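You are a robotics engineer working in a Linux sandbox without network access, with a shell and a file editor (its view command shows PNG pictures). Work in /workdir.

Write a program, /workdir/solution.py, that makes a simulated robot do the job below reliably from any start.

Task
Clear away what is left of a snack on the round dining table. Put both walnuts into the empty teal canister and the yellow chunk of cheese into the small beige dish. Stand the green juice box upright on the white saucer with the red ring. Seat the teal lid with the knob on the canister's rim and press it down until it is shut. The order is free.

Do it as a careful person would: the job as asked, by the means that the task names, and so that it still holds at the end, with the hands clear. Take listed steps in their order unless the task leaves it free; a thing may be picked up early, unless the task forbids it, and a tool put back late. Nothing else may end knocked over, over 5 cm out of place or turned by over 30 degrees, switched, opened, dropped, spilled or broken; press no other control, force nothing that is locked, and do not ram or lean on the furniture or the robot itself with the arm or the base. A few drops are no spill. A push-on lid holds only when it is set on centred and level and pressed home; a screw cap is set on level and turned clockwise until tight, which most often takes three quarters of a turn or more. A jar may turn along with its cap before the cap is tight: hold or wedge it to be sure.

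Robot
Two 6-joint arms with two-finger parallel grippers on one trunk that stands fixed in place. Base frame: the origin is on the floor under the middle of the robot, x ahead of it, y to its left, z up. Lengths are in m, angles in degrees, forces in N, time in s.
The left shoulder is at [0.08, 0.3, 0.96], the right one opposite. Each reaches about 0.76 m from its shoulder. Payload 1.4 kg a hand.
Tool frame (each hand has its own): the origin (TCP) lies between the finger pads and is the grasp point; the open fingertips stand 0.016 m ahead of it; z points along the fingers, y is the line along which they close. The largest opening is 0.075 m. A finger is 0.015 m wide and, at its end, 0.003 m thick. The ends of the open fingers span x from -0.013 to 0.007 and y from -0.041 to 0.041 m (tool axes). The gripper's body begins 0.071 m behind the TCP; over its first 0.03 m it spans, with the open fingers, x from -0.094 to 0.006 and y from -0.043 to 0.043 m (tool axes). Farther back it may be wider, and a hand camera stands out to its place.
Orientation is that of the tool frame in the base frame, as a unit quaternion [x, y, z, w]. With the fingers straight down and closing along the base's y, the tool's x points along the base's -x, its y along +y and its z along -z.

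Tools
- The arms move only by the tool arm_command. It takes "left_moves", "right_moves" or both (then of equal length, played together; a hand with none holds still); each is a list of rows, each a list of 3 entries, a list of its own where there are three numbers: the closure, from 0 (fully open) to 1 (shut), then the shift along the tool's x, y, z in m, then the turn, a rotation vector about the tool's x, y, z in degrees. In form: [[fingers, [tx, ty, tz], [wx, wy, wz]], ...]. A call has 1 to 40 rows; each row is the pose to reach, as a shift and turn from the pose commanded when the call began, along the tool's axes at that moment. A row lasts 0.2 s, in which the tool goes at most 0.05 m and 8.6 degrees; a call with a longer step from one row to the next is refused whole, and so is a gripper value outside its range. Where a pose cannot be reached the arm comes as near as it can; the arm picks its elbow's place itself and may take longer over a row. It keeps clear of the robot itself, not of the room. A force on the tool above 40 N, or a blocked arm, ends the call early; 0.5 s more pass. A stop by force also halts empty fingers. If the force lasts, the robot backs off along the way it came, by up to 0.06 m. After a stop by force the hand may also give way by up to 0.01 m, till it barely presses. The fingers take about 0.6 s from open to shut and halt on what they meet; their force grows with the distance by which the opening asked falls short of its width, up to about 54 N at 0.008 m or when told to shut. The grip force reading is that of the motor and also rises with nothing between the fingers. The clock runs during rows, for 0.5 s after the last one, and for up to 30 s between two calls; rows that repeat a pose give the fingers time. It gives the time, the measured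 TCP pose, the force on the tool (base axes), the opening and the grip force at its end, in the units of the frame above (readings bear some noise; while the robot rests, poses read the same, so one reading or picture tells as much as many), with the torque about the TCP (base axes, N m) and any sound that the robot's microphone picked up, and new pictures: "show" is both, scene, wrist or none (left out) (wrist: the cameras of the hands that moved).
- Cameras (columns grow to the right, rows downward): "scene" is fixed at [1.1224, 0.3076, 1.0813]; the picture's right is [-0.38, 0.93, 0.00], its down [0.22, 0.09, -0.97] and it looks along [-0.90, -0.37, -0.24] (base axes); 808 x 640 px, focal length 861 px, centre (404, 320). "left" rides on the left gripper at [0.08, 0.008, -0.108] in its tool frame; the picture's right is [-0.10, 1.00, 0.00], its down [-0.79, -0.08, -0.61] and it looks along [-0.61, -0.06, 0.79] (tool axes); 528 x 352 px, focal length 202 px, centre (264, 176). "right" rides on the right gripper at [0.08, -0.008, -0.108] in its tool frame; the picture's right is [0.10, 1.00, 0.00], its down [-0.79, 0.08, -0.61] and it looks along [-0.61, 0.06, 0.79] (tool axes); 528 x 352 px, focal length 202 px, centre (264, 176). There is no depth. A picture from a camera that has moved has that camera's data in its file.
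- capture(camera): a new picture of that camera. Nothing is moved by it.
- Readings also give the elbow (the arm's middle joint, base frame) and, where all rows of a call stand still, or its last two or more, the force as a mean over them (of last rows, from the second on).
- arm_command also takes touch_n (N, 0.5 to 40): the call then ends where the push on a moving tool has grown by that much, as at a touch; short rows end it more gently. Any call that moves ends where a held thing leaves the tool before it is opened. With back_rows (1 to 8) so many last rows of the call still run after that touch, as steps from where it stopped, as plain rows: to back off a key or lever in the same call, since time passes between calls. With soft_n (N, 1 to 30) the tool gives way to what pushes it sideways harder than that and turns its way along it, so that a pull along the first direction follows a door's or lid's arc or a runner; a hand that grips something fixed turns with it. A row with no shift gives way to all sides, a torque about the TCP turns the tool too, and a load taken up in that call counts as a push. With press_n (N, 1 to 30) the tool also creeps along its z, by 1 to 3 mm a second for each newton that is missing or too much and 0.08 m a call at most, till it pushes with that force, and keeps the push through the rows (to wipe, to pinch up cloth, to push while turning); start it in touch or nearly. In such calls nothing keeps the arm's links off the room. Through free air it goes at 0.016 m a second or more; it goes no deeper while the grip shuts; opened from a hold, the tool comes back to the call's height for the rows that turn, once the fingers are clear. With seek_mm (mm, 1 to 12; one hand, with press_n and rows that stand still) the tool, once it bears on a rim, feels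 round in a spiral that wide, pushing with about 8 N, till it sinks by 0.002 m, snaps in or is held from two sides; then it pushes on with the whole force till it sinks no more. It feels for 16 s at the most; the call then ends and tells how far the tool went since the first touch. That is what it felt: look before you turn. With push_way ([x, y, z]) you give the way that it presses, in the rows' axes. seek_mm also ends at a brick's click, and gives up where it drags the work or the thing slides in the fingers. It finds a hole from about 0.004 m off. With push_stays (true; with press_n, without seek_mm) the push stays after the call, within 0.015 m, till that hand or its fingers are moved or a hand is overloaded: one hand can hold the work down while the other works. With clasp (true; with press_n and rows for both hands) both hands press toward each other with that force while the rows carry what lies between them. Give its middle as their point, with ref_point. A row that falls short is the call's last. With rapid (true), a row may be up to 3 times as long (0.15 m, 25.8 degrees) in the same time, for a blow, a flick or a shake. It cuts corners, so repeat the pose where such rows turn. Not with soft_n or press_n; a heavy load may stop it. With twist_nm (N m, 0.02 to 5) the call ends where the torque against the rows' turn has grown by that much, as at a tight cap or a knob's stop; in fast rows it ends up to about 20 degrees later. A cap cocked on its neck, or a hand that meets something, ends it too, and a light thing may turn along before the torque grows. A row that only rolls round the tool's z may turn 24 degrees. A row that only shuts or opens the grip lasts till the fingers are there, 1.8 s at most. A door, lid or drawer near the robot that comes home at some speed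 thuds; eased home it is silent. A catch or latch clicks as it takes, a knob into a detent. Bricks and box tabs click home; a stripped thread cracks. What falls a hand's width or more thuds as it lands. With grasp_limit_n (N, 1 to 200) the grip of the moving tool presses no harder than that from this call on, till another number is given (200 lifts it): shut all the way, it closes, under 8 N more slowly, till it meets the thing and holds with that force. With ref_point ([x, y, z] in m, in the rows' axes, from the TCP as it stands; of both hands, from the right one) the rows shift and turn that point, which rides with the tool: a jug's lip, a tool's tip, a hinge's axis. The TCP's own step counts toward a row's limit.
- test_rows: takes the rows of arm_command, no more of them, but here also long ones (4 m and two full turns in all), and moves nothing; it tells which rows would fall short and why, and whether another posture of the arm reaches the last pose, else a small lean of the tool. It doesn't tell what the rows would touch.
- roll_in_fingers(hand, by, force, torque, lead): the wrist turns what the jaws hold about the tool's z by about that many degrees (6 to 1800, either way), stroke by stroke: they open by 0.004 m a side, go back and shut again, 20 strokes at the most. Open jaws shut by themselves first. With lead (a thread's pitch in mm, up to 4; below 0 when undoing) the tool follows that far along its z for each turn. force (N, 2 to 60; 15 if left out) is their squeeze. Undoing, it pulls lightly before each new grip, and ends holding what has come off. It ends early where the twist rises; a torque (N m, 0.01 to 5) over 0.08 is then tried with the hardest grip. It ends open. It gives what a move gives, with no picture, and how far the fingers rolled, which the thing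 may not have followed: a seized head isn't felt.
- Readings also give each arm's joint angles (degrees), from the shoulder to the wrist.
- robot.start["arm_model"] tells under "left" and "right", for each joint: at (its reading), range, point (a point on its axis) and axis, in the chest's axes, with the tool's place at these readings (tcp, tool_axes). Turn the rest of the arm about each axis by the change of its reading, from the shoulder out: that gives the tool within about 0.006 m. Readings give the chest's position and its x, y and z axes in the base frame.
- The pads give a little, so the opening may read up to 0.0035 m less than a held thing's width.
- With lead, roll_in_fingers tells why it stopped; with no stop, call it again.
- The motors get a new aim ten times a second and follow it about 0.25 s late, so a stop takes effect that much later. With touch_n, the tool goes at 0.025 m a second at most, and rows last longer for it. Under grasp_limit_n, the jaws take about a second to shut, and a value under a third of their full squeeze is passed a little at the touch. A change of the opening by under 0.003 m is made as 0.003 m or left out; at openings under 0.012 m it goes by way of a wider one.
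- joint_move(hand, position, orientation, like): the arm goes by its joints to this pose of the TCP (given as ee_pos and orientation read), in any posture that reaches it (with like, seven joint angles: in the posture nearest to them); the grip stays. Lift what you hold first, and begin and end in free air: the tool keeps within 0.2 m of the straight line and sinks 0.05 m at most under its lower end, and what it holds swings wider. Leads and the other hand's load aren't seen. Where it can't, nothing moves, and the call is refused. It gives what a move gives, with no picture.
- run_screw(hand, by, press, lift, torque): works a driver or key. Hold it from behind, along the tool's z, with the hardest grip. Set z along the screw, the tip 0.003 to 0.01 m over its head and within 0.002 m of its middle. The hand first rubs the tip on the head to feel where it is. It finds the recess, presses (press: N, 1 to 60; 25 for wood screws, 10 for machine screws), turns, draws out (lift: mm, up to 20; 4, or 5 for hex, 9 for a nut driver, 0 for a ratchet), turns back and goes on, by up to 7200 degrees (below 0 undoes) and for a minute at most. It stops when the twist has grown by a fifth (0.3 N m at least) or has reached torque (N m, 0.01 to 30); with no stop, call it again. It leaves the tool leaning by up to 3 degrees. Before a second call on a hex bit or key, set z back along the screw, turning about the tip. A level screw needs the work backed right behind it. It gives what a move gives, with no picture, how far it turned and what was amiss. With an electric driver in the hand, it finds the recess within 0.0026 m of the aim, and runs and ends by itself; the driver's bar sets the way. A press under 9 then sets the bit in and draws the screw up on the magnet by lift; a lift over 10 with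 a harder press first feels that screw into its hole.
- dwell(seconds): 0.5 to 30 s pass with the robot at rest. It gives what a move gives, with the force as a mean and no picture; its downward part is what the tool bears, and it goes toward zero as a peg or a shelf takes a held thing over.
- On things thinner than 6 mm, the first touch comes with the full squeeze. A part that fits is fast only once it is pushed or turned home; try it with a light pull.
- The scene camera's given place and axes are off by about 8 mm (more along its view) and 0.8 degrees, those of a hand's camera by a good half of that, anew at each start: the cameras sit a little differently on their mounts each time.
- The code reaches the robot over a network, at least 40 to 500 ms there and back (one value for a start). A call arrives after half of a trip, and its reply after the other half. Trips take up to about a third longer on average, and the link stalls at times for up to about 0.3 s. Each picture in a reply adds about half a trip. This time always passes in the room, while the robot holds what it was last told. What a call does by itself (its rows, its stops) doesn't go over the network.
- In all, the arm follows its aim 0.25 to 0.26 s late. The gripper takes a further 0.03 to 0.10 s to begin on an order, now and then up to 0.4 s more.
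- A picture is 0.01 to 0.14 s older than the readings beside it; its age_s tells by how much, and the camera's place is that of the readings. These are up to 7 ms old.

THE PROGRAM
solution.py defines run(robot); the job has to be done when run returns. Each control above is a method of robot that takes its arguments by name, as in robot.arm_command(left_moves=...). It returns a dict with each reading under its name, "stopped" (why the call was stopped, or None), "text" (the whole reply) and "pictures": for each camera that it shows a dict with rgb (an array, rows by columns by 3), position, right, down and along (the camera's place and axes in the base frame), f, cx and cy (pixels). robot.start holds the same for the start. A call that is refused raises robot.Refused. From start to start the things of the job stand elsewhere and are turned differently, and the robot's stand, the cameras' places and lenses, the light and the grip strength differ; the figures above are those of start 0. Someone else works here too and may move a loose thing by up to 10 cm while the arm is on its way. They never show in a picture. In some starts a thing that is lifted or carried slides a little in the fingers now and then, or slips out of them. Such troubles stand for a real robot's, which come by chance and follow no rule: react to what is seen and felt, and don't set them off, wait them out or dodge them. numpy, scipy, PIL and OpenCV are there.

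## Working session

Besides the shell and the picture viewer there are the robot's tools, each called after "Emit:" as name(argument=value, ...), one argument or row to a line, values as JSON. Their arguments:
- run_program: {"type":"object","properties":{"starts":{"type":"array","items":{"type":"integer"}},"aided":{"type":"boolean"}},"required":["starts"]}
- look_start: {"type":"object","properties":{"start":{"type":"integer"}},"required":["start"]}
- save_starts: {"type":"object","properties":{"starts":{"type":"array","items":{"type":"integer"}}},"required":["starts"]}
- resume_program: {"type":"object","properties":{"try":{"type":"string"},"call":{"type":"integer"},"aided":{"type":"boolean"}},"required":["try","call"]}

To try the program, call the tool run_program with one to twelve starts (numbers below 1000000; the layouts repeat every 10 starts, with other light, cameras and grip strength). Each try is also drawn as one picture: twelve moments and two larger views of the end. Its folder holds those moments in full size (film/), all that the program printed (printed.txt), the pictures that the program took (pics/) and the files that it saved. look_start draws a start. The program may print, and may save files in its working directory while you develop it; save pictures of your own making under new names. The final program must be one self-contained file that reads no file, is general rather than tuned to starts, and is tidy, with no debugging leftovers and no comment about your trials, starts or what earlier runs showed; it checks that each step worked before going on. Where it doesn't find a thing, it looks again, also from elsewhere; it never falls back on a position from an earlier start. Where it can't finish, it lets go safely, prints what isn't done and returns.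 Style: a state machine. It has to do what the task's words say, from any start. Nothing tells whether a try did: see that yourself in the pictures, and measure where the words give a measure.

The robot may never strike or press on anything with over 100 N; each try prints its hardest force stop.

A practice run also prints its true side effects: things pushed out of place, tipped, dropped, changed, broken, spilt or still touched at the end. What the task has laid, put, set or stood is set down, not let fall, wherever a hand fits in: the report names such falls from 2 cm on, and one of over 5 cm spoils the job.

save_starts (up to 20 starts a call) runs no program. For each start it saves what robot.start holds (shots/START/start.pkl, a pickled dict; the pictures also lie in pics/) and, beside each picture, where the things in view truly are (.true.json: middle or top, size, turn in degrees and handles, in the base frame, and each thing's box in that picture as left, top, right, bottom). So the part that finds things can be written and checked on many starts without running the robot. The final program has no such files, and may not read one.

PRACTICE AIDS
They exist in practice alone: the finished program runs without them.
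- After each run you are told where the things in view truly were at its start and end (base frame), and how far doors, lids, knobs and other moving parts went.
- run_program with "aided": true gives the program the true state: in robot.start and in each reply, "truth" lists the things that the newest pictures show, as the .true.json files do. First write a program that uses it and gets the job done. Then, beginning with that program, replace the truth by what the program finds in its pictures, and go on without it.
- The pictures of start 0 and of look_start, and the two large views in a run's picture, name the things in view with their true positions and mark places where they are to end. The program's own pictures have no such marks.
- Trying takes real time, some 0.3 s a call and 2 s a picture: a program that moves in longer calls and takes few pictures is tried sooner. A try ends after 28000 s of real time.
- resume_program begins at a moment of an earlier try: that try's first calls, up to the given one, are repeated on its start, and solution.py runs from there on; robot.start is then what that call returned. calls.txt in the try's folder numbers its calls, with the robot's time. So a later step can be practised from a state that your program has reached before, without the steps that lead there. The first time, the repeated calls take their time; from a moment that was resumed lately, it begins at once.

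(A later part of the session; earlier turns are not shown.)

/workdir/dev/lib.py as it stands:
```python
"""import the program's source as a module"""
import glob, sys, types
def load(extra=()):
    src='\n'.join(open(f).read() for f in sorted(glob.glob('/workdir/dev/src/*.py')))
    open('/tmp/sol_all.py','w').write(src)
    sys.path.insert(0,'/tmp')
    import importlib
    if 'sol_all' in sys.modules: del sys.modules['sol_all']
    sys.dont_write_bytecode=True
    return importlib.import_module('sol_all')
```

```bash
cd /workdir; cat dev/src/50_plan.py dev/src/35_motion.py
```

```text
# ---------------------------------------------------------------- planning

WANTED_CLEARANCE = 0.03
LEAST_CLEARANCE = 0.005
LEAST_ROOM = 0.06
LIFT = 0.03
TILTS = np.radians([0, 10, 18, 25, 32, 39, 45])
YAWS = np.radians(np.arange(-180, 180, 15))


@dataclass
class Load:
    """A thing in the fingers, with its pose in the tool frame."""
    kind: Kind
    grip: np.ndarray
    width: float
    imprint: tuple = None   # what was seen of its print before it was taken


@dataclass
class Approach:
    """The last stretch to a place where the fingers shut or open."""
    hover: np.ndarray
    goal: np.ndarray
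    angles: np.ndarray      # the arm's posture at the hover pose
    gap: float
    cost: float


@dataclass
class Plan:
    arm: Arm
    thing: Body
    pick: Approach
    width: float
    cost: float
    stopover: Body = None   # a free place on the table, where no arm reaches the destination in one go


class Obstacles:
    """The things on the table, as prisms to keep clear of."""

    def __init__(self, bodies):
        self.prisms = np.array([(*body.pose[:3, 3], yaw_of(body.pose), *solid)
                                for body in bodies for solid in body.kind.solids]).reshape(-1, 8)

    def distance(self, points, radii=0.0):
        x, y, z, yaw, length, width, rounding, height = self.prisms.T[..., None]
        dx, dy = points[:, 0] - x, points[:, 1] - y
        along = np.abs(dx * np.cos(yaw) + dy * np.sin(yaw)) - length
        across = np.abs(dy * np.cos(yaw) - dx * np.sin(yaw)) - width
        aside = np.hypot(np.maximum(along, 0), np.maximum(across, 0)) - rounding
        above = points[:, 2] - z - height
        outside = np.hypot(np.maximum(aside, 0), np.maximum(above, 0))
        return (outside + np.minimum(np.maximum(aside, above), 0) - radii).min(initial=1.0)


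def distance_within(vessel, points):
    """How far points that reach into a round vessel stay from its wall and rim."""
    inward = vessel.kind.radius - 0.002 - np.linalg.norm(points[:, :2] - vessel.pose[:2, 3], axis=1)
    above = points[:, 2] - vessel.pose[2, 3] - vessel.kind.height
    return np.where(above > 0, np.hypot(above, np.maximum(inward, 0)), inward).min()


def both_fingers(gap):
    return np.vstack([finger_points(round(gap, 3), sign) for sign in (1, -1)])


def grip_pose(thing, tool):
    """The tool, turned as it is, with its pads at the place where a thing is taken."""
    level = (tool[:3, :3] @ PAD_MIDDLE) * [1, 1, 0]
    return make_pose(transform(thing.pose, np.array(thing.kind.grip[0])) - level, tool[:3, :3])


@cache
def dip(tilt):
    """How far ahead of the canister's middle and how deep the tilted fingers safely reach into it."""
    canister, fingers = standing(CANISTER, make_pose(-UP * CANISTER.height)), both_fingers(0.045)
    for depth in (0.03, 0.025, 0.02, 0.015, 0.01, 0.005):
        room, ahead = max((distance_within(canister, transform(tool_pose([ahead, 0, -depth], 0, tilt), fingers)), ahead)
                          for ahead in np.linspace(-0.012, 0.012, 7))
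        if room > 0.009:
            break
    return ahead, depth


class Planner:
    """Chooses arms, grips and routes that are in reach and keep clear of all things."""

    def __init__(self, world):
        self.world = world

    def others(self, *left_out):
        return Obstacles([body for body in self.world.things if body not in left_out])

    def clearance(self, arm, tool, angles, gap, obstacles, load=None, vessel=None):
        """Least distance of arm, hand and load from the obstacles; fingers may enter the vessel."""
        pivots = arm.chain.forward(angles)[1]
        links = np.vstack([np.linspace(a, b, 6) for a, b in pairwise(pivots[2:])])
        bulk = np.vstack([transform(tool, HAND_BALLS[:, :3]), links])
        radii = np.r_[HAND_BALLS[:, 3], np.full(len(links), 0.045)]
        fingers = transform(tool, both_fingers(gap))
        distances = [obstacles.distance(bulk, radii), obstacles.distance(fingers),
                     (bulk[:, 2] - radii).min() - TABLE_Z]
        if load:
            points = load.kind.points()
            distances.append(obstacles.distance(transform(tool @ load.grip, points[::1 + len(points) // 100])))
        if vessel:
            distances += [Obstacles([vessel]).distance(bulk, radii), 2 * distance_within(vessel, fingers)]
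        return min(distances)

    def approach(self, arm, hover, goal, gap, obstacles, load=None, vessel=None):
        """The approach from hover to goal, or None where it is out of reach or too tight."""
        angles, room, clearance = arm.chain.guess(goal), np.inf, WANTED_CLEARANCE
        for share in np.linspace(0, 1, 4):
            tool = nudged(goal, share * step_between(goal, hover))
            angles = arm.chain.solve(tool, angles)
            if angles is None:
                return None
            room = min(room, arm.chain.room(angles))
            clearance = min(clearance, self.clearance(arm, tool, angles, gap, obstacles, load, vessel))
            if room < LEAST_ROOM or clearance < LEAST_CLEARANCE:
                return None
        cost = 0.02 / clearance + 0.12 / min(room, 0.6) + 0.15 * (angles[5] ** 2 + (angles[4] - np.pi / 2) ** 2)
        return Approach(hover, goal, angles, gap, cost)

    @staticmethod
    def grips(thing):
        """Headings of the hand that suit a thing, each with the width gripped and a cost."""
        _, along_x, along_y = thing.kind.grip
        if thing.kind is LID:
            return [(yaw, along_y, 0.0) for yaw in YAWS]
        turns = YAWS if thing.kind is WALNUT else YAWS[::6]
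        return [(yaw_of(thing.pose) + yaw, np.hypot(along_x * np.sin(yaw), along_y * np.cos(yaw)),
                 0.4 * np.sin(yaw) ** 2 + 0.4 * np.sin(2 * yaw) ** 2) for yaw in turns]

    def picks(self, arm, thing, original):
        """Ways for an arm to take a thing, each with the load that it gives, best first."""
        obstacles = self.others(original, *self.world.bearers(thing))
        point = transform(thing.pose, np.array(thing.kind.grip[0]))
        bearing = np.arctan2(*(point - arm.chain.pivots[0])[1::-1])
        rise = thing.pose[2, 3] + thing.kind.height + 0.035 - point[2]
        found = []
        for (yaw, width, cost), tilt in product(self.grips(thing), TILTS):
            if abs(wrapped(yaw - bearing)) > np.radians(110):
                continue
            goal, gap = grip_pose(thing, tool_pose(point, yaw, tilt)), min(width + 0.026, FULL_GAP)
            for back in (0.0, 0.03):
                hover = shifted(goal, UP * rise - back * heading(yaw))
                pick = self.approach(arm, hover, goal, gap, obstacles)
                if pick:
                    pick.cost += cost + 2 * (tilt - 0.25) ** 2 + 3 * back
                    found.append((pick, Load(thing.kind, inverse(goal) @ thing.pose, width)))
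        return sorted(found, key=lambda entry: entry[0].cost)

    @staticmethod
    def release_poses(load, destination):
        """Hover and goal poses of the tool that put a load at its destination, each with a cost."""
        middle, rim = destination.pose[:3, 3], destination.kind.height
        if load.kind is WALNUT and destination.kind is CANISTER:
            for yaw, tilt in product(YAWS, TILTS[1:6]):
                ahead, depth = dip(tilt)
                goal = tool_pose(middle + UP * (rim - depth) + ahead * heading(yaw), yaw, tilt)
                yield shifted(goal, UP * (depth + 0.042)), goal, 20 * (0.03 - depth)
            return
        height = LID_SEAT if destination.kind is CANISTER else destination.kind.floor
        for yaw in YAWS:
            goal = on_table(*middle[:2], yaw) @ make_pose(UP * height) @ inverse(load.grip)
            yield shifted(goal, UP * (rim - height + (0.032 if destination.kind is SAUCER else 0.022))), goal, 0.0

    def placings(self, arm, load, destination, moved=None):
        """Ways for an arm to put down a load, best first."""
        obstacles = self.others(moved, destination)
        bearing = np.arctan2(*(destination.pose[:3, 3] - arm.chain.pivots[0])[1::-1])
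        vessel = destination if destination.kind in (CANISTER, DISH) and load.kind is not LID else None
        found = []
        for hover, goal, cost in self.release_poses(load, destination):
            if abs(wrapped(yaw_of(goal) - bearing)) < np.radians(100):
                place = self.approach(arm, hover, goal, load.width + 0.008, obstacles, load, vessel)
                if place:
                    place.cost += cost
                    found.append(place)
        return sorted(found, key=lambda place: place.cost)

    def placing(self, arm, load, destination):
        """The best way to put down a load to which there is a route from where the arm is, or None."""
        return next((place for place in self.placings(arm, load, destination)[:6]
                     if self.route(arm, arm.tool, arm.angles, place.hover, arm.gap, load)), None)

    def plan(self, thing, destination, original=None):
        """The best way to bring a thing to a destination with one grip, or None.

        The thing may be an imagined copy of an original that stands elsewhere.
        """
        best, original = None, original or thing
        for arm in self.world.arms:
            placings = {}
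            for pick, load in self.picks(arm, thing, original):
                if best and pick.cost + 0.8 > best.cost:
                    break
                tilt = 0 if destination.kind is CANISTER and thing.kind is WALNUT else round(lean_of(pick.goal), 2)
                if tilt not in placings:
                    placings[tilt] = self.placings(arm, load, destination, original)
                for place in placings[tilt][:2]:
                    if best and pick.cost + place.cost >= best.cost:
                        break
                    lifted = shifted(pick.hover, pick.goal[:3, 3] - pick.hover[:3, 3] + UP * LIFT)
                    if self.route(arm, lifted, pick.angles, place.hover, load.width, load, [original]):
                        best = Plan(arm, thing, pick, load.width, pick.cost + place.cost)
        return best

    def plan_next(self, jobs):
        """The easiest of some jobs; those go first that the juice box would hinder once it is on the saucer."""
        plans = [plan for job in jobs if (plan := self.plan(*job))]
        juice, saucer = next((job for job in jobs if job[0].kind is JUICE), (None, None))
        urgent = []
        if juice:
            later = copy(self.world)
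            later.things = [replace(body, pose=saucer.pose) if body is juice else body for body in later.things]
            for plan in plans:
                if plan.thing is not juice:
                    hindered = Planner(later).plan(plan.thing, later.one(DESTINATIONS[plan.thing.kind]))
                    if hindered is None or hindered.cost > plan.cost + 0.3:
                        urgent.append(plan)
        plans = urgent or plans or [plan for job in jobs if (plan := self.plan_by_stopover(*job))]
        return min(plans, key=lambda plan: plan.cost, default=None)

    def free_places(self, thing, near):
        """Places on the table with room for a thing and a hand, those near a point first."""
        obstacles, table = self.others(thing), self.world.table
        rated = []
        for x, y in lattice((0.3, -0.45), (0.6, 0.45), 0.03):
            spot = standing(SPOT, on_table(x, y))
            room = min(obstacles.distance(spot.pose[None, :3, 3]),
                       TABLE_RADIUS - 0.02 - flat_distance(spot.pose, table.pose)) - thing.kind.radius
            if room > 0.02:
                rated.append((np.linalg.norm(spot.pose[:2, 3] - near[:2]) - 3 * min(room, 0.07), spot))
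        return [spot for _, spot in sorted(rated, key=lambda entry: entry[0])]

    def plan_by_stopover(self, thing, destination):
        """A way to a free place from which a second grip reaches the destination, or None."""
        between = (thing.pose[:3, 3] + destination.pose[:3, 3]) / 2 * [0.85, 0.5, 1]
        for spot in self.free_places(thing, between)[:24:3]:
            plan = self.plan(thing, spot)
            if plan and self.plan(replace(thing, pose=shifted(thing.pose, spot.pose[:3, 3] - thing.pose[:3, 3])),
                                  destination, thing):
                return replace(plan, stopover=spot)
        return None

    def route(self, arm, start, angles, end, gap, load=None, left_out=()):
        """Waypoints from one pose to another, as low as the things in between allow, or None."""
        obstacles = self.others(*left_out)
        best, best_margin = None, -np.inf
        end_angles = arm.chain.solve(end, arm.chain.guess(end))
        if end_angles is None:
            return None
        ends = [(tool[:3, 3], self.clearance(arm, tool, posture, gap, obstacles, load))
                for tool, posture in ((start, angles), (end, end_angles))]

        def margin(waypoints):
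            """By how much the clearance at worst falls short of what is wanted there."""
            posture, worst = angles, 0.0
            for a, b in pairwise(waypoints):
                step = step_between(a, b)
                count = 1 + int(max(np.linalg.norm(step[:3]) / 0.02, np.linalg.norm(step[3:]) / 0.15))
                for k in range(1, count + 1):
                    tool = nudged(a, step * k / count)
                    posture = arm.chain.solve(tool, posture)
                    if posture is None or arm.chain.room(posture) < min(LEAST_ROOM / 2, arm.chain.room(angles) - 0.01):
                        return -np.inf
                    clearance = self.clearance(arm, tool, posture, gap, obstacles, load)
                    wanted = min(WANTED_CLEARANCE, *(there + 0.2 * np.linalg.norm(tool[:3, 3] - place) - 0.002
                                                     for place, there in ends))
                    worst = min(worst, clearance - wanted)
                    if worst <= best_margin or clearance < min(LEAST_CLEARANCE, wanted):
                        return -np.inf
            return worst

        def raised(pose, height, back):
            inward = (arm.chain.pivots[0] - pose[:3, 3]) * [1, 1, 0]
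            return shifted(pose, UP * max(0.0, height - pose[2, 3]) + back * inward / np.linalg.norm(inward))

        def choices():
            way, length = step_between(start, end), flat_distance(start, end)
            for short in (0.12, 0.15, 0.18, 0.22):
                if load and way[2] > 0.015 and length > short + 0.03:
                    foot = nudged(start, way * [1, 1, 0, 1, 1, 1] * (1 - short / length))
                    yield [start, foot, raised(foot, end[2, 3], 0), end]
            lowest = max(start[2, 3], end[2, 3]) if load else TABLE_Z + 0.18
            for height in np.arange(lowest, max(lowest + 0.01, TABLE_Z + 0.28), 0.025):
                for first, last in ((0, 0), (0.05, 0), (0, 0.05), (0.05, 0.05), (0.11, 0.11)):
                    yield [start, raised(start, height, first), raised(end, height, last), end]

        for waypoints in choices():
            worst = margin(waypoints)
            if worst > best_margin:
                best, best_margin = waypoints, worst
            if best_margin >= 0:
                break
        return best
class Stopped(Exception):
    """A move could not be made, or ended early."""


class Arm:
    """One arm with its gripper and camera."""

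    def __init__(self, robot, side):
        self.robot, self.side = robot, side
        self.sign = 1 if side == "left" else -1
        self.chain = Chain(robot.start, side)
        self.closure = self.press = 0.0
        self.heard = ""
        self.wobble = np.zeros(6)
        self.read(robot.start)
        self.command = None     # the pose last commanded, where it is known
        picture = robot.start["pictures"][side]
        axes = Rotation.from_matrix(np.c_[picture["right"], picture["down"], picture["along"]]).as_matrix()
        self.mount = inverse(self.chain.forward(self.angles)[0]) @ make_pose(picture["position"], axes)
        self.mount_information = np.diag(ERROR_SPREAD[MOUNT] ** -2)

    def error_information(self):
        information = np.diag(ERROR_SPREAD ** -2)
        information[MOUNT, MOUNT] = self.mount_information
        return information

    def read(self, reply):
        """Take over a reply's readings; the tool's position refines the rounded joint angles."""
        angles = np.radians(np.array(reply[f"{self.side}_joint angles"])[JOINTS])
        tool, pivots, axes = self.chain.forward(angles)
        slopes = cross(axes, tool[:3, 3] - pivots).T
        miss = np.array(reply[f"{self.side}_ee_pos"]) - tool[:3, 3]
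        self.angles = angles + slopes.T @ np.linalg.solve(slopes @ slopes.T + 0.03 * EYE, miss)
        self.gap = reply[f"{self.side}_finger_gap"]
        self.force = np.array(reply[f"{self.side}_force"])
        self.heard += str(reply.get("heard") or "")

    def has_heard_snap(self):
        """Whether a catch has snapped shut and not popped open since."""
        return self.heard.rfind("snap") > self.heard.rfind("pop")

    @property
    def tool(self):
        """The best estimate of where the tool truly is."""
        return shifted(self.chain.true_forward(self.angles)[0], self.wobble[:3])

    def solve(self, target, angles=None, slack=0.0):
        return self.chain.solve(shifted(target, -self.wobble[:3]), self.angles if angles is None else angles, slack=slack)

    def send(self, rows, **options):
        try:
            reply = self.robot.arm_command(**{f"{self.side}_moves": rows}, **options)
        except self.robot.Refused as refusal:
            raise Stopped(str(refusal)) from refusal
        self.read(reply)
        return reply

    def jump(self, angles):
        """Go through free air to a posture, which also makes the commanded pose known."""
        pose = self.chain.forward(angles)[0]
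        try:
            reply = self.robot.joint_move(
                hand=self.side, position=pose[:3, 3].tolist(),
                orientation=Rotation.from_matrix(pose[:3, :3]).as_quat().tolist(),
                like=np.insert(np.degrees(angles), 2, 0.0).tolist())
        except self.robot.Refused as refusal:
            raise Stopped(str(refusal)) from refusal
        self.read(reply)
        self.command, self.press = None if reply["stopped"] else pose, 0.0
        if reply["stopped"]:
            raise Stopped(reply["stopped"])

    def slide(self, shift, speed=0.015):
        """Shift the tool in base axes from wherever it is commanded; for leaving a contact."""
        local = self.tool[:3, :3].T @ shift
        count = int(np.ceil(np.linalg.norm(shift) / speed))
        self.command, self.press = None, 0.0
        self.send([[self.closure, (local * k / count).tolist(), [0, 0, 0]] for k in range(1, count + 1)])

    def follow(self, poses, press=0.0):
        """Pass through true poses, one a row, leading each joint by what load and friction hold back.

        The force with which the load is pressed straight down changes evenly to the given one.
        """
        if self.command is None:
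            self.jump(self.angles)
        commanded = self.chain.solve(self.command, self.angles, true=False)
        lead = np.zeros(6) if commanded is None else commanded - self.angles + self.chain.give(self.angles, self.press)
        angles, commands = self.angles, []
        for pose, force in zip(poses, np.linspace(self.press, press, len(poses) + 1)[1:]):
            following = self.solve(pose, angles, 0.005)
            if following is None:
                raise Stopped("out of reach")
            change = following - angles
            # A joint that lags by more than is usual keeps its lead for a short way.
            excess = np.clip(lead * np.sign(change) - FRICTION_LAG, 0, 3 * FRICTION_LAG)
            most = FRICTION_LAG + excess * np.exp(-np.abs(change) / 0.04)
            lead = np.clip(lead + np.sign(change) * np.maximum(np.abs(change) - 6e-4, 0) * 6, -most, most)
            commands.append(self.chain.forward(following + lead - self.chain.give(following, force))[0])
            angles = following
        self.press = press
        for first in range(0, len(commands), 40):
            rows = commands[first:first + 40]
            steps, self.command = [inverse(self.command) @ pose for pose in rows], None
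            reply = self.send([[self.closure, step[:3, 3].tolist(), np.degrees(turn_vector(step[:3, :3])).tolist()]
                               for step in steps])
            if reply["stopped"]:
                raise Stopped(reply["stopped"])
            self.command = rows[-1]

    def settle(self, target, tolerance):
        """Correct what is left between the tool and a pose close by."""
        for _ in range(6):
            miss = step_between(self.tool, target)
            if np.linalg.norm(miss[:3]) < tolerance and np.linalg.norm(miss[3:]) < 0.015:
                break
            self.follow([target])

    def set_fingers(self, gap, force=200.0, rows=1):
        """Move the fingers to an opening, pressing no harder than a force."""
        self.closure = float(np.clip(1 - gap / FULL_GAP, 0, 1))
        return self.send([[self.closure, [0, 0, 0], [0, 0, 0]]] * rows, grasp_limit_n=force)

    def photograph(self):
        """A picture taken at rest, and the arm's state for it."""
        self.read(self.robot.dwell(seconds=0.5))
        picture = self.robot.capture(camera=self.side)["pictures"][self.side]
        lens = Camera(None, picture["f"], np.array([picture["cx"], picture["cy"]]) - 0.5)
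        return Shot(self, self.angles, self.chain.loads(self.angles), self.gap, lens), picture
```

```bash
cd /workdir; cat dev/debug.py dev/build.sh dev/flow.sh dev/t_plan.py; ls runs
```

```text
# ======================= development wrapper (not part of the program)
import pickle, time, traceback
np.set_printoptions(precision=1, suppress=True, linewidth=200)
_NAMES={'walnut':'walnut','canister':'canister','cheese':'cheese chunk','dish':'nut dish','juice box':'juice box','saucer':'saucer','lid':'lid','doily':'starched lace doily'}
class Recorder:
    def __init__(self, robot):
        self._robot, self.start, self.Refused, self.log, self.truth = robot, robot.start, robot.Refused, [], None
        self.known = [dict(t) for t in robot.start.get('truth') or [] if t['size'][0]>.029]; self.held = None
    def __getattr__(self, name):
        def call(**kw):
            try: r = getattr(self._robot, name)(**kw)
            except self.Refused as e:
                self.log.append((name, kw, str(e))); print('   REFUSED', name, e); raise
            keep = dict(r); keep['pictures'] = {k: dict(v, rgb=cv2.imencode('.png', v['rgb'])[1]) for k, v in (r.get('pictures') or {}).items()}
            self.log.append((name, kw, keep))
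            if r.get('truth'): self.truth = r['truth']
            if r.get('stopped'): print('   stopped', len(self.log), r['stopped'])
            extra = [l for l in r['text'].split('\n') if not l.startswith(('time_s','left_','right_','chest')) and 'joints allow' not in l] if name != 'capture' else []
            if any(extra): print('   text', len(self.log), extra)
            return r
        return call
def _draw(view, bodies, shot, held=None):
    im = np.ascontiguousarray(np.clip(view.rgb,0,255).astype(np.uint8)[...,::-1]); im = cv2.resize(im,None,fx=2,fy=2,interpolation=cv2.INTER_CUBIC)
    pt = lambda u: tuple(np.round((np.clip(u,-999,999)+0.5)*2-0.5).astype(int).tolist())
    for b in bodies + ([held] if held else []):
        for p in b.kind.parts:
            for u in view.outline(transform(b.pose,p.points),120)[1]:
                cv2.circle(im, pt(u), 1, (255,0,0) if b is held else (0,0,255) if b in shot.sightings else (255,0,255), -1)
    return im
def _report(bodies, truth):
    out = []
    for b in bodies:
        c = [t for t in truth or [] if t['name']==_NAMES.get(b.kind.name) and t['size'][0]>0.029]
        if not c: out.append(f'{b.kind.name}@{b.pose[0,3]:.3f},{b.pose[1,3]:.3f}' + (f',{np.degrees(yaw_of(b.pose)):.0f}°' if b.kind.period else '')); continue
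        mid = transform(b.pose, UP*b.kind.height/2)
        t = min(c, key=lambda t: np.linalg.norm(np.array(t['centre'][:2])-mid[:2])); d = (mid-t['centre'])*1e3
        out.append(f"{b.kind.name}({d[0]:.1f},{d[1]:.1f}" + (f",{np.degrees(wrapped(yaw_of(b.pose)-np.radians(t['yaw']),np.pi)):.0f}°" if b.kind.period else '') + ')')
    return ' '.join(out)
def _wrap_state(name):
    old = getattr(Task, name)
    def new(self):
        t = time.process_time(); n = len(self.robot.log)
        print(f'== {name} (call {n})')
        r = old(self)
        if name == 'calibrate': print('  ', _report(self.world.things, self.robot.start.get('truth')))
        if name == 'choose' and r is State.APPROACH:
            p = self.plan; print(f'   {p.thing.kind.name} {p.thing.pose[:2,3]*100} {p.arm.side} yaw {np.degrees(yaw_of(p.pick.goal)):.0f} tilt {180-np.degrees(lean_of(p.pick.goal)):.0f} cost {p.cost:.2f} {time.process_time()-t:.1f}s')
        return r
    setattr(Task, name, new)
for _s in State: _wrap_state(_s.name.lower())
_observe = World.observe; _count = [0]; _held = [None]; SAVE = [True]
def _obs(self, shot, view, *a, **k):
    seen = _observe(self, shot, view, *a, **k)
    if len(k.get('kinds', KINDS)) > 4:
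        if SAVE[0]: cv2.imwrite(f'o{_count[0]:03d}.jpg', _draw(view, self.things+[self.table], shot, _held[0]), [1, 85])
        if _count[0] >= 2*len(OUTLOOKS): print(f'   o{_count[0]:03d} {shot.arm.side} wob {shot.wobble[:3]*1e3}', _report(seen, shot.arm.robot.truth))
        _count[0] += 1; _held[0] = None
    return seen
World.observe = _obs
_fit = Task.fit_load
def _fit_load(self, view, tool):
    before = self.load.grip; b = _fit(self, view, tool); _held[0] = b; d = step_between(before, self.load.grip)
    print(f'   held {"same" if before is self.load.grip else "fit"} d {d[:3]*1e3} {np.degrees(d[3:])} lean {np.degrees(lean_of(b.pose)):.1f} z {(b.pose[2,3]-TABLE_Z)*1e3:.1f} gap {self.plan.arm.gap*1e3:.1f}', _report([b], self.robot.truth), [(t['foot_top_z'],t['tilt']) for t in self.robot.truth or [] if t['name']==_NAMES.get(b.kind.name) and t['size'][0]>.029])
    return b
Task.fit_load = _fit_load
_follow = Arm.follow
def _fol(self, poses, *a):
    _follow(self, poses, *a); d = step_between(poses[-1], self.tool)
    print(f'      follow {len(poses)} err {d[:3]*1e3} {np.degrees(np.linalg.norm(d[3:])):.1f}° F {self.force}')
Arm.follow = _fol
FAULT = 0.0
def _fault(task, body, tag):
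    g = task.__dict__.setdefault('_g', np.random.default_rng(int(task.robot.start['left_ee_pos'][0]*1e4 + task.robot.start['pictures']['left']['f']*100)))
    done = task.__dict__.setdefault('_faulted', set())
    if body is None or body not in task.world.things: return False
    key = (body.kind, task.walnuts_in * (WALNUT in (body.kind, getattr(tag, 'kind', 0))), getattr(tag, 'kind', 0))
    if key in done: return False
    done.add(key)
    if g.uniform() > FAULT: return False
    for _ in range(200):
        d = g.uniform(.02, .1) * heading(g.uniform(-np.pi, np.pi)); pose = on_table(*(body.pose[:3,3]+d)[:2], yaw_of(body.pose) + (g.uniform(-.5,.5) if body.kind.period else 0))
        if task.planner.others(body).distance(pose[None,:3,3]) > body.kind.radius + .03 and flat_distance(pose, task.world.table.pose) < TABLE_RADIUS - body.kind.radius and pose[0,3] < .64:
            print(f'FAULT {body.kind.name} {d[:2]*1e3}'); task.world.relocate(body, pose); return True
_choose, _carry = Task.choose, Task.carry
def _choose2(self):
    r = _choose(self)
    if r is State.APPROACH and FAULT and _fault(self, self.plan.thing, 0):
        thing = self.plan.thing; plan = self.planner.plan(thing, self.world.one(DESTINATIONS[thing.kind]))
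        if plan is None: return State.CHOOSE
        self.plan = plan
    return r
def _carry2(self):
    if FAULT and self.load and not self.plan.stopover: _fault(self, self.world.one(DESTINATIONS[self.load.kind]), self.plan.thing)
    return _carry(self)
Task.choose, Task.carry = _choose2, _carry2
def run(robot):
    import contextlib
    r = Recorder(robot)
    with open('dbg.txt', 'w') as f, contextlib.redirect_stdout(f):
        try: Task(r).run()
        except Exception: traceback.print_exc(file=f)
        finally: pickle.dump((r.start, r.log), open('log.pkl', 'wb'))
    print(' | '.join(l.strip()[:90] for l in open('dbg.txt') if not l.startswith((' ', '==', 'pressed')))[:500])
#!/bin/sh
# build.sh [dbg [fault probability]]: concatenate the source into solution.py
cd /workdir
cat dev/src/*.py > solution.py
[ "$1" = dbg ] && sed "s/^FAULT = 0.0/FAULT = ${2:-0.0}/" dev/debug.py >> solution.py
python -c "compile(open('solution.py').read(),'solution.py','exec')"
#!/bin/sh
# flow.sh RUN...: one-line state flow of runs
for r in "$@"; do echo "$r"; grep -v "follow\|held \|   o0\|   o1\|pressed\|   text\|   stopped" $r/dbg.txt | tail -n +3 | tr '\n' ' ' | sed -E 's/== //g; s/ +/ /g; s/approach \(call ([0-9]+)\) grasp \(call [0-9]+\) carry \(call [0-9]+\) set_down \(call [0-9]+\)/AGCS@\1/g; s/ \(call ([0-9]+)\)/@\1/g; s/choose@[0-9]+ ([a-z ]+) \[/\1[/g; s/check@[0-9]+/ck/g; s/ is not where it was/ gone/g; s/ cost ([0-9.]+) [0-9.]+s/ c\1/g; s/; the commanded pose is now the measured one//g; s/ yaw / y/g; s/ tilt / t/g' | cut -c1-${W:-1500}; echo; done
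import sys, pickle, time; sys.path.insert(0,'/workdir/dev')
import numpy as np
from lib import load
from layouts import layout
S=load(); globals().update({k:v for k,v in vars(S).items() if not k.startswith('__')})
np.set_printoptions(precision=2,suppress=True,linewidth=160)
K={'walnut':WALNUT,'canister':CANISTER,'cheese chunk':CHEESE,'nut dish':DISH,'juice box':JUICE,'saucer':SAUCER,'lid':LID,'starched lace doily':DOILY}
class R: pass
def make(n):
    r=R(); r.start=pickle.load(open(f'shots/{n}/start.pkl','rb'))
    arms=[Arm(r,s) for s in ('left','right')]; w=World(arms)
    w.things=[standing(K[t['name']],on_table(*t['centre'][:2],np.radians(t['yaw']))) for t in layout(n) if t['name'] in K]
    lid=w.one(LID); w.table=standing(TABLE,on_table(*lid.pose[:2,3]+[.174,-.37]))
    return w
if __name__=='__main__':
  for n in map(int,sys.argv[1:]):
    w=make(n); P=Planner(w)
    for b in w.things:
        if b.kind in DESTINATIONS:
            t=time.time(); d=w.one(DESTINATIONS[b.kind]); p=P.plan(b,d); t=time.time()-t
            if p is None: print(n,b.kind.name,b.pose[:2,3],'NONE',f'{t:.1f}s',[len(P.picks(a,b,b)) for a in w.arms]); continue
            ld=Load(b.kind,inverse(p.pick.goal)@b.pose,p.width); pl=P.placings(p.arm,ld,d,b)[0]
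            print(n,f'{b.kind.name:10s}',b.pose[:2,3],p.arm.side,f'pick yaw {np.degrees(yaw_of(p.pick.goal)):.0f} tilt {180-np.degrees(lean_of(p.pick.goal)):.0f} room {p.arm.chain.room(p.pick.angles):.2f} c {p.pick.cost:.2f} | place yaw {np.degrees(yaw_of(pl.goal)):.0f} tilt {180-np.degrees(lean_of(pl.goal)):.0f} z {pl.goal[2,3]:.3f} room {p.arm.chain.room(pl.angles):.2f} c {pl.cost:.2f}  {t:.1f}s')
002_start0
006_start1
007_start17
007_start26
007_start3
008_start8
009_start13
009_start8
010_start13
010_start20
010_start21
010_start8
011_start22
011_start24
011_start25
011_start27
011_start29
011_start36
012_start22
012_start27
012_start29
012_start33
013_start40
013_start41
013_start44
013_start48
```

Emit:
run_program(
  starts=[40,41,44,48],
  aided=true,
)

```text
start 40: the program ran to its end; ended at 454 s after 241 calls; force stops 0; side effects: none; picture: runs/014_start40/film.png
truly, at the start (base frame, m): walnut middle [0.424, 0.069, 0.755], turned 145.0 degrees; canister middle [0.477, 0.161, 0.807], turned 44.0 degrees; walnut middle [0.631, -0.086, 0.754], turned -94.0 degrees; cheese chunk middle [0.496, -0.252, 0.76], turned -5.0 degrees; nut dish middle [0.426, -0.303, 0.755], turned -101.0 degrees; juice box middle [0.389, -0.199, 0.799], turned 165.0 degrees; saucer middle [0.367, -0.039, 0.749], turned 59.0 degrees; lid middle [0.389, -0.199, 0.856], turned 165.0 degrees; lid middle [0.593, 0.246, 0.762], turned -45.0 degrees; starched lace doily middle [0.688, -0.245, 0.741], turned -53.0 degrees; crystal paperweight middle [0.701, -0.235, 0.782], turned -52.0 degrees
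truly, at the end (base frame, m): canister middle [0.477, 0.161, 0.807], turned 44.0 degrees; cheese chunk middle [0.426, -0.304, 0.77], turned 1.0 degrees; nut dish middle [0.426, -0.303, 0.755], turned -101.0 degrees; juice box middle [0.364, -0.042, 0.803], turned -134.0 degrees; saucer middle [0.367, -0.039, 0.749], turned 59.0 degrees
FAULT juice box [59.6 28.6] | The juice box does not show where it was | FAULT walnut [-57.3  16.5] | The walnut does not show where it was | FAULT walnut [-79.8 -28.6] | The walnut does not show where it was | FAULT canister [ -4.5 -44.9] | FAULT lid [ 40.6 -58.9] | The lid does not show where it was | FAULT canister [13.9 24.1] | Not done: the lid

start 41: the program ran to its end; ended at 111 s after 64 calls; force stops 0; side effects: none; picture: runs/014_start41/film.png
truly, at the start (base frame, m): walnut middle [0.377, 0.122, 0.755], turned 51.0 degrees; canister middle [0.57, 0.154, 0.807], turned 51.0 degrees; walnut middle [0.598, 0.028, 0.754], turned -54.0 degrees; cheese chunk middle [0.469, -0.381, 0.76], turned -115.0 degrees; nut dish middle [0.416, -0.302, 0.755], turned -92.0 degrees; juice box middle [0.411, -0.149, 0.799], turned -50.0 degrees; saucer middle [0.475, -0.02, 0.749], turned 115.0 degrees; lid middle [0.411, -0.149, 0.856], turned -50.0 degrees; lid middle [0.628, 0.281, 0.762], turned -45.0 degrees; starched lace doily middle [0.723, -0.21, 0.741], turned -53.0 degrees; crystal paperweight middle [0.736, -0.2, 0.782], turned -52.0 degrees
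truly, at the end (base frame, m): walnut middle [0.377, 0.122, 0.755], turned 51.0 degrees; canister middle [0.57, 0.154, 0.807], turned 51.0 degrees; walnut middle [0.596, 0.03, 0.754], turned -54.0 degrees; cheese chunk middle [0.469, -0.381, 0.76], turned -115.0 degrees; nut dish middle [0.416, -0.302, 0.755], turned -92.0 degrees; juice box middle [0.411, -0.149, 0.799], turned -50.0 degrees; saucer middle [0.475, -0.02, 0.749], turned 115.0 degrees; lid middle [0.411, -0.149, 0.856], turned -50.0 degrees
FAULT canister [ -0.4 -31.8] | Not done: the walnut | Not done: the cheese | Not done: the juice box | Not done: the lid

start 44: the program ran to its end; ended at 437 s after 220 calls; force stops 0; side effects: none; picture: runs/014_start44/film.png
truly, at the start (base frame, m): walnut middle [0.378, 0.105, 0.755], turned -43.0 degrees; canister middle [0.46, 0.171, 0.807], turned -50.0 degrees; walnut middle [0.576, -0.111, 0.754], turned -108.0 degrees; cheese chunk middle [0.524, -0.214, 0.76], turned -63.0 degrees; nut dish middle [0.359, -0.259, 0.755], turned 29.0 degrees; juice box middle [0.489, -0.146, 0.799], turned 145.0 degrees; saucer middle [0.402, -0.05, 0.749], turned 146.0 degrees; lid middle [0.489, -0.146, 0.856], turned 145.0 degrees; lid middle [0.593, 0.246, 0.762], turned -45.0 degrees; starched lace doily middle [0.688, -0.245, 0.741], turned -53.0 degrees; crystal paperweight middle [0.701, -0.235, 0.782], turned -52.0 degrees
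truly, at the end (base frame, m): canister middle [0.459, 0.171, 0.807], turned -50.0 degrees; cheese chunk middle [0.359, -0.259, 0.77], turned 14.0 degrees; nut dish middle [0.359, -0.259, 0.755], turned 29.0 degrees; juice box middle [0.399, -0.052, 0.803], turned -149.0 degrees; saucer middle [0.402, -0.05, 0.749], turned 146.0 degrees; lid middle [0.459, 0.171, 0.883], turned -29.0 degrees
FAULT saucer [-17.4 -58. ] | FAULT cheese [ 13.4 -52.6] | The cheese does not show where it was | FAULT dish [28.  24.8] | FAULT canister [ 28.5 -56.8] | FAULT walnut [ 16.3 -19.6] | FAULT lid [ 29.5 -67.2] | The lid does not show where it was | FAULT canister [-25.2 -17.5]

start 48: the program ran to its end; ended at 374 s after 213 calls; force stops 0; side effects: none; picture: runs/014_start48/film.png
truly, at the start (base frame, m): walnut middle [0.329, 0.047, 0.755], turned 36.0 degrees; canister middle [0.466, 0.162, 0.807], turned -149.0 degrees; walnut middle [0.598, 0.062, 0.754], turned 138.0 degrees; cheese chunk middle [0.391, -0.333, 0.76], turned 148.0 degrees; nut dish middle [0.327, -0.204, 0.755], turned 158.0 degrees; juice box middle [0.464, -0.221, 0.799], turned -6.0 degrees; saucer middle [0.409, -0.064, 0.749], turned -23.0 degrees; lid middle [0.464, -0.221, 0.856], turned -6.0 degrees; lid middle [0.593, 0.246, 0.762], turned -45.0 degrees; starched lace doily middle [0.688, -0.245, 0.741], turned -53.0 degrees; crystal paperweight middle [0.701, -0.235, 0.782], turned -52.0 degrees
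truly, at the end (base frame, m): canister middle [0.466, 0.162, 0.807], turned -149.0 degrees; cheese chunk middle [0.327, -0.204, 0.77], turned -165.0 degrees; nut dish middle [0.327, -0.204, 0.755], turned 158.0 degrees; juice box middle [0.405, -0.069, 0.803], turned 32.0 degrees; saucer middle [0.409, -0.064, 0.749], turned -23.0 degrees; lid middle [0.466, 0.162, 0.883], turned -45.0 degrees
FAULT saucer [-19.    7.9] | FAULT cheese [ 58.9 -18. ] | The cheese does not show where it was | FAULT dish [ 63.  -64.9] | The dish does not show where it was | FAULT lid [23.9 16.9] | FAULT canister [ 17.1 -85.4] | The canister does not show where it was
```

```bash
cd /workdir; sh dev/flow.sh runs/014_start40 runs/014_start41 ; tail -60 runs/014_start40/dbg.txt | cut -c1-220; echo; tail -40 runs/014_start41/dbg.txt | cut -c1-220
```

```text
runs/014_start40
juice box[ 38.5 -20.5] right y-15 t10 c1.79 FAULT juice box [59.6 28.6] approach@45 The juice box does not show where it was walnut[42.3 6.4] left y53 t39 c4.74 FAULT walnut [-57.3 16.5] approach@52 The walnut does not show where it was walnut[42.5 6.2] left y51 t39 c4.76 AGCS@57 ck juice box[ 38.5 -20.4] right y-16 t10 c1.79 AGCS@81 ck cheese[ 49.2 -25.9] right y-5 t10 c2.20 AGCS@105 ck walnut[63. -9.4] right y59 t39 c2.48 FAULT walnut [-79.8 -28.6] approach@131 The walnut does not show where it was walnut[63. -9.6] right y42 t32 c2.26 AGCS@136 ck walnut[51.9 1.1] left y-25 t18 c2.60 approach@162 grasp@167 FAULT canister [ -4.5 -44.9] carry@175 carry@175 set_down@176 ck choose@187 survey@187 walnut[50.9 -1.4] left y-36 t25 c2.71 AGCS@194 ck lid[59.6 23.9] left y-15 t18 c1.81 FAULT lid [ 40.6 -58.9] approach@218 The lid does not show where it was lid[59.6 23.9] left y-15 t18 c1.81 approach@225 grasp@229 FAULT canister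 [13.9 24.1] carry@237 finish@237 Not done: the lid 

runs/014_start41
walnut[59.8 2.4] left y1 t32 c3.83 approach@45 grasp@49 FAULT canister [ -0.4 -31.8] carry@60 finish@60 Not done: the walnut Not done: the cheese Not done: the juice box Not done: the lid 

   o045 left wob [-0.7  0.2 -0.4] saucer(-2.4,-4.0) cheese(-6.1,-7.3,-0°) walnut(-0.9,-7.2,-15°)
== choose (call 187)
== survey (call 187)
      follow 24 err [-0.2 -1.3  1.4] 0.3° F [ 3.  -0.8  1.7]
   o046 left wob [ 0.7 -0.7 -0.5] lid(2.6,-7.3) canister(0.7,-4.6)
      follow 19 err [-0.6 -0.5 -0.2] 0.3° F [2.9 1.9 1.5]
   o047 left wob [0.6 0.6 0.8] lid(2.8,-6.6) saucer(-2.2,-3.4) doily@0.679,-0.251 juice box(-1.5,-3.3,-1°) canister(0.7,-4.2) walnut(0.7,-8.0,-8°)
== choose (call 194)
   walnut [50.9 -1.4] left yaw -36 tilt 25 cost 2.71 2.5s
== approach (call 194)
      follow 23 err [-1.7 -1.   2. ] 0.4° F [ 0.5 -0.5  2.4]
   o048 left wob [ 0.7 -0.1 -0.1] saucer(-2.0,-3.4) dish(-4.7,-7.1) doily(-8.7,-6.1) juice box(-2.3,-3.1,-1°) cheese(-5.3,-6.5,0°) walnut(-0.1,-7.6,-11°)
== grasp (call 198)
      follow 6 err [-0.3  0.   0.9] 0.2° F [ 2.5 -2.6  0.8]
   o049 left wob [-0.9 -1.   0.2] saucer(-1.9,-3.4) doily(-8.7,-6.1) walnut(-0.1,-7.6,-11°)
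      follow 1 err [ 2.1 -2.8  1.3] 0.8° F [-6.7  4.7  2.4]
      follow 1 err [ 0.  -0.  -0.5] 0.3° F [-5.7  3.5  1. ]
      follow 5 err [ 0.6  1.3 -0.5] 0.2° F [-4.1  2.3 -0.5]
   held same d [0. 0. 0.] [0. 0. 0.] lean 0.1 z 28.4 gap 33.9 walnut(2.3,-7.0,-11°) [([0.739, 0.779], 69), ([0.762, 0.804], 46)]
   o050 left wob [-0.9 -0.4 -0.3] saucer(-1.9,-3.4) dish(-4.7,-7.1)
== carry (call 207)
      follow 22 err [-0.1  0.7  2.1] 0.4° F [ 0.4 -1.1  2.3]
   held same d [0. 0. 0.] [0. 0. 0.] lean 0.2 z 159.0 gap 33.3 walnut(6.7,-4.4,-12°) [([0.739, 0.779], 69), ([0.892, 0.937], 44)]
   o051 left wob [-0.6 -0.8 -0.7] lid(3.2,-6.9) saucer(-1.9,-3.4) doily@0.679,-0.251 canister(1.0,-4.6)
== set_down (call 210)
      follow 2 err [-1.1  0.6 -0.5] 0.2° F [ 2.9 -1.5  2.2]
   held fit d [ 0.4 -1.6 -1.9] [-0.4  0.   0.5] lean 0.6 z 149.8 gap 33.3 walnut(4.3,-6.4,-13°) [([0.739, 0.779], 69), ([0.883, 0.928], 44)]
   o052 left wob [-0.1 -0.2  0.2] lid(3.2,-7.0) saucer(-1.9,-3.4) doily@0.679,-0.251 canister(1.0,-4.7)
      follow 11 err [-1.  -0.  -0.6] 0.4° F [-4.6  0.7  0.2]
      follow 8 err [-0.8  1.1 -3.3] 0.6° F [-3.   1.6 -1.8]
== check (call 216)
   o053 left wob [-0.1 -0.4 -0.2] lid(3.3,-7.1) saucer(-1.9,-3.4) doily@0.679,-0.251 canister(1.0,-4.8)
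== choose (call 218)
   lid [59.6 23.9] left yaw -15 tilt 18 cost 1.81 1.6s
FAULT lid [ 40.6 -58.9]
== approach (call 218)
      follow 16 err [-1.7 -1.2  1.6] 0.2° F [-3.7  0.4  1.4]
   o054 left wob [0.2 0.4 0.2] doily(-9.3,-6.4) canister(0.9,-4.9)
The lid does not show where it was
      follow 17 err [-0.2 -0.2 -0.1] 0.3° F [1.5 0.2 0.8]
   o055 left wob [ 0.  0. -0.] doily@0.679,-0.251 canister(0.9,-4.8) lid(3.3,-7.2)
== choose (call 225)
   lid [59.6 23.9] left yaw -15 tilt 18 cost 1.81 1.7s
== approach (call 225)
      follow 10 err [2.5 0.3 2.5] 0.5° F [-2.  -0.8  1.4]
   o056 left wob [-0.1  0.   0.4] doily@0.679,-0.251 canister(0.8,-4.8) lid(2.8,-7.0)
== grasp (call 229)
      follow 5 err [1.  0.3 3. ] 0.5° F [-4.4  0.3  2.6]
   o057 left wob [0.1 0.1 0.3] doily@0.679,-0.251 canister(0.8,-4.8) lid(2.8,-7.0)
      follow 1 err [-0.3 -0.1 -0.4] 0.2° F [-7.4  0.2  1.8]
      follow 5 err [-3.1  0.6 -4.6] 0.9° F [ 0.2  0.  -2.1]
   held same d [0. 0. 0.] [0. 0. 0.] lean 1.0 z 25.5 gap 20.3 lid(4.1,-6.9) [([0.764, 0.81], 1)]
   o058 left wob [-0.2  0.1 -0.4] doily@0.679,-0.251 canister(0.9,-4.8)
FAULT canister [13.9 24.1]
== carry (call 237)
== finish (call 237)
      follow 5 err [-0.4 -0.7  2.1] 0.1° F [-0.3  0.5  0.9]
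      follow 22 err [ 0.2  1.1 -2.2] 0.4° F [ 4.5 -1.2 -0.5]
      follow 19 err [-0.9 -0.6  1.5] 0.1° F [-0.6 -0.6 -1.8]
Not done: the lid

== calibrate (call 0)
   canister(1.0,-2.7) juice box(-1.3,-3.0,1°) lid(2.7,-2.7) saucer(-0.6,-2.9) cheese(-2.4,-4.1,0°) walnut(-0.1,-1.7,8°) walnut(0.1,-4.3,-20°) dish(-1.6,-3.3) doily(-8.1,-6.2)
== choose (call 45)
   walnut [59.8  2.4] left yaw 1 tilt 32 cost 3.83 15.5s
== approach (call 45)
      follow 31 err [-1.3 -1.1  0.7] 0.2° F [-7.5  6.   0.4]
   o014 left wob [-0.3 -0.1 -0.1] canister(1.1,-2.7) saucer(-0.5,-3.0) walnut(0.1,-4.2,-18°) doily(-7.7,-6.1)
== grasp (call 49)
      follow 8 err [ 0.5 -0.2  2.5] 0.3° F [-3.9  1.7  0.3]
   o015 left wob [-0.6  0.  -0. ] canister(1.4,-2.8) saucer(-0.2,-3.2) walnut(0.4,-4.6,-12°) doily(-7.5,-6.3)
      follow 1 err [-0.2  0.1  2.6] 0.3° F [-10.2   4.5   2.7]
      follow 1 err [-0.7 -0.2 -2. ] 0.4° F [ 3.2 -1.6  1.8]
      follow 1 err [ 1.1 -1.8 -0. ] 0.4° F [ 5.9 -4.   5.3]
      follow 1 err [ 0.6  0.5 -1.2] 0.2° F [ 9.3 -5.5 -1.8]
      follow 5 err [-2.7  1.6 -3.1] 0.6° F [-7.8  4.4  1.9]
   held same d [0. 0. 0.] [0. 0. 0.] lean 0.1 z 30.1 gap 33.0 walnut(1.4,-3.6,-12°) [([0.74, 0.769], 0), ([0.771, 0.799], 0)]
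   o016 left wob [-0.3  0.3 -0. ] canister(1.5,-2.7) doily(-7.2,-6.2)
FAULT canister [ -0.4 -31.8]
== carry (call 60)
== finish (call 60)
      follow 7 err [-0.8  1.2 -0.6] 0.2° F [-8.9  5.5  2.5]
      follow 25 err [-0.1  1.5 -5.3] 0.7° F [-0.8  0.2 -2.5]
      follow 25 err [-0.2 -0.7 -1.2] 0.0° F [-2.4 -2.7 -2.2]
Not done: the walnut
Not done: the cheese
Not done: the juice box
Not done: the lid
```

```bash
cd /workdir; awk '/approach \(call 136\)/,/survey \(call 187\)/' runs/014_start40/dbg.txt | cut -c1-200; python dev/events.py runs/014_start40 runs/014_start41 runs/014_start44 runs/014_start48
```

```text
== approach (call 136)
      follow 33 err [-1.6  0.3 -0.6] 0.2° F [-1.2 -2.5 -2.6]
      follow 31 err [ 0.9 -1.3  3.1] 0.5° F [-13.2  -4.3   0.4]
   o036 right wob [ 0.3 -1.  -0.5] canister(0.3,-4.9) lid(2.3,-7.3) walnut(-1.3,-8.3,-22°)
== grasp (call 141)
      follow 6 err [-1.8 -0.8 -0.8] 0.1° F [ 0.6 -0.6  2.2]
   o037 right wob [ 0.6 -0.9 -0.2] canister(0.3,-4.9) lid(2.3,-7.3) walnut(-1.3,-7.9,-20°)
      follow 1 err [-1.  -0.1 -1.2] 0.3° F [-7.7 -2.7  2.1]
      follow 5 err [3.5 1.  5.6] 0.9° F [14.5  3.3 -1.6]
   held same d [0. 0. 0.] [0. 0. 0.] lean 0.6 z 33.9 gap 32.5 walnut(0.3,-6.2,-19°) [([0.739, 0.779], 69), ([0.773, 0.801], 0)]
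   o038 right wob [-0.5 -0.3 -0.6] canister(0.4,-4.9) lid(2.4,-7.3)
== carry (call 149)
      follow 15 err [ 0.9 -0.6  0.4] 0.5° F [-6.7 -3.5  2.6]
== set_down (call 150)
      follow 2 err [0.3 1.7 0.3] 0.2° F [ 1.5 -0.6  0.4]
   held fit d [ 0.5 -0.5  1. ] [-0.3  0.1 -0.1] lean 0.4 z 13.4 gap 32.5 walnut(-0.8,-5.0,-19°) [([0.739, 0.779], 69), ([0.755, 0.784], 1)]
   o039 right wob [ 1.1 -0.2 -0.2] canister(0.3,-4.9)
      follow 1 err [-4.3 -3.  -8. ] 1.1° F [-1.8 -1.6 -0.5]
      follow 1 err [-1.2 -2.1 -1.7] 0.5° F [ 4.3  3.5 -3.6]
      follow 1 err [ 0.7  0.3 -0.5] 0.3° F [-0.1 -0.1  0.3]
      follow 3 err [-1.9  0.7 -2.7] 0.4° F [-5.7 -3.1  1.9]
      follow 4 err [-0.6 -3.  -1. ] 0.7° F [ 0.2  2.1 -0.6]
      follow 6 err [-0.2 -1.  -4.8] 0.6° F [ 2.6  2.2 -2.2]
== check (call 160)
   o040 right wob [-0.7 -0.5 -0. ] canister(-0.1,-5.0) walnut(1.0,-7.4,-18°)
== choose (call 162)
   walnut [51.9  1.1] left yaw -25 tilt 18 cost 2.60 2.2s
== approach (call 162)
      follow 32 err [ 0.2  1.1 -0.8] 0.3° F [-0.9  2.5 -1.5]
      follow 29 err [ 1.3 -1.4  0.7] 0.4° F [-12.2   8.1   0. ]
   o041 left wob [-0.   0.4  0.4] saucer(-2.9,-4.0) walnut(0.1,-8.4,-17°)
== grasp (call 167)
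      follow 6 err [0.5 0.1 3.5] 0.5° F [ 3.1 -2.4  1.4]
   o042 left wob [-0.2  0.7  0.3] canister(0.3,-4.9) saucer(-2.8,-4.1) walnut(0.1,-8.2,-16°)
      follow 1 err [-0.6  0.7 -0.8] 0.4° F [-7.8  5.3  1.8]
      follow 5 err [ 0.9 -0.9  2.3] 0.1° F [-1.   0.1 -1.3]
   held same d [0. 0. 0.] [0. 0. 0.] lean 2.7 z 32.8 gap 34.7 walnut(1.7,-7.3,-18°) [([0.739, 0.779], 69), ([0.766, 0.808], 46)]
   o043 left wob [-0.4  0.4  0.1] canister(0.3,-4.9) saucer(-2.8,-4.0) doily(-9.6,-6.9)
FAULT canister [ -4.5 -44.9]
== carry (call 175)
== carry (call 175)
      follow 6 err [ 1.4 -0.4 -2.1] 0.3° F [ 9.5 -6.6  0.1]
== set_down (call 176)
      follow 2 err [-0.   0.5 -2.5] 0.1° F [-3.2  2.6  1.1]
   held same d [0. 0. 0.] [0. 0. 0.] lean 0.8 z 6.1 gap 34.7 walnut(0.7,-7.5,-18°) [([0.739, 0.779], 69), ([0.739, 0.782], 45)]
   o044 left wob [ 0.1 -0.1 -0.3] saucer(-2.8,-4.1)
      follow 1 err [-1.5  1.5 -3.6] 0.9° F [-9.7  7.9 -0.3]
      follow 1 err [0.8 0.8 0.1] 0.4° F [10.8 -8.  -0.9]
      follow 3 err [-1.8  0.5  0.1] 0.2° F [ 6.6 -4.3  1. ]
      follow 4 err [-0.5  1.4 -0.1] 0.6° F [ 1.6 -1.5  0.8]
      follow 6 err [-1.6  1.2 -4.6] 0.6° F [-6.9  5.1 -1.7]
== check (call 185)
   o045 left wob [-0.7  0.2 -0.4] saucer(-2.4,-4.0) cheese(-6.1,-7.3,-0°) walnut(-0.9,-7.2,-15°)
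== choose (call 187)
== survey (call 187)
runs/014_start40
  94:SLIDE juice box tool[ 7. -5. -1.] base[-1. -9. -1.] tilt 0->1 gap 36.0 F 12.2
  154:SLIDE walnut tool[ 1. -6. -1.] base[ 4. -4. -0.] tilt 1->1 gap 32.5 F 15.6
  159:released walnut [ 6. -3.  0.] yaw -86->-91 tilt 23
  160:released walnut [2. 1. 0.] yaw -91->-96 tilt 35
  161:MOVED walnut [ 3.  1. -1.] yaw -96->-97 tilt 46
  239:released lid [ 0.  0. -4.] yaw -45->-45 tilt 0
runs/014_start41
  
runs/014_start44
  120:SLIDE walnut tool[-5. -4. -2.] base[ 1. -5.  4.] tilt 0->20 gap 33.3 F 15.8
  150:SLIDE walnut tool[ 6. -0. -1.] base[-6.  1. -2.] tilt 0->15 gap 37.1 F 16.4
  180:SLIDE lid tool[ 0.  6. -0.] base[1. 6. 0.] tilt 0->1 gap 20.4 F 34.5
  199:snap
runs/014_start48
  58:SLIDE juice box tool[ 3. -7.  2.] base[ 2. -7. -3.] tilt 0->0 gap 36.0 F 12.7
  95:SLIDE cheese chunk tool[-1. -7.  0.] base[ 3. -6. -0.] tilt 1->1 gap 30.2 F 6.8
  123:SLIDE walnut tool[-12.  -1.  -4.] base[ 9. -4.  7.] tilt 0->15 gap 30.4 F 16.5
  148:SLIDE walnut tool[-3. -4.  4.] base[ 3. -5. -3.] tilt 0->14 gap 33.1 F 16.6
  175:SLIDE lid tool[-2. -7.  3.] base[-1. -7. -2.] tilt 1->1 gap 20.4 F 36.9
  178:SLIDE lid tool[ 3. -8. -0.] base[-6. -6. -1.] tilt 1->1 gap 20.4 F 36.9
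  181:SLIDE lid tool[-2.  8. -2.] base[3. 7. 3.] tilt 1->1 gap 20.4 F 36.5
  192:snap
```

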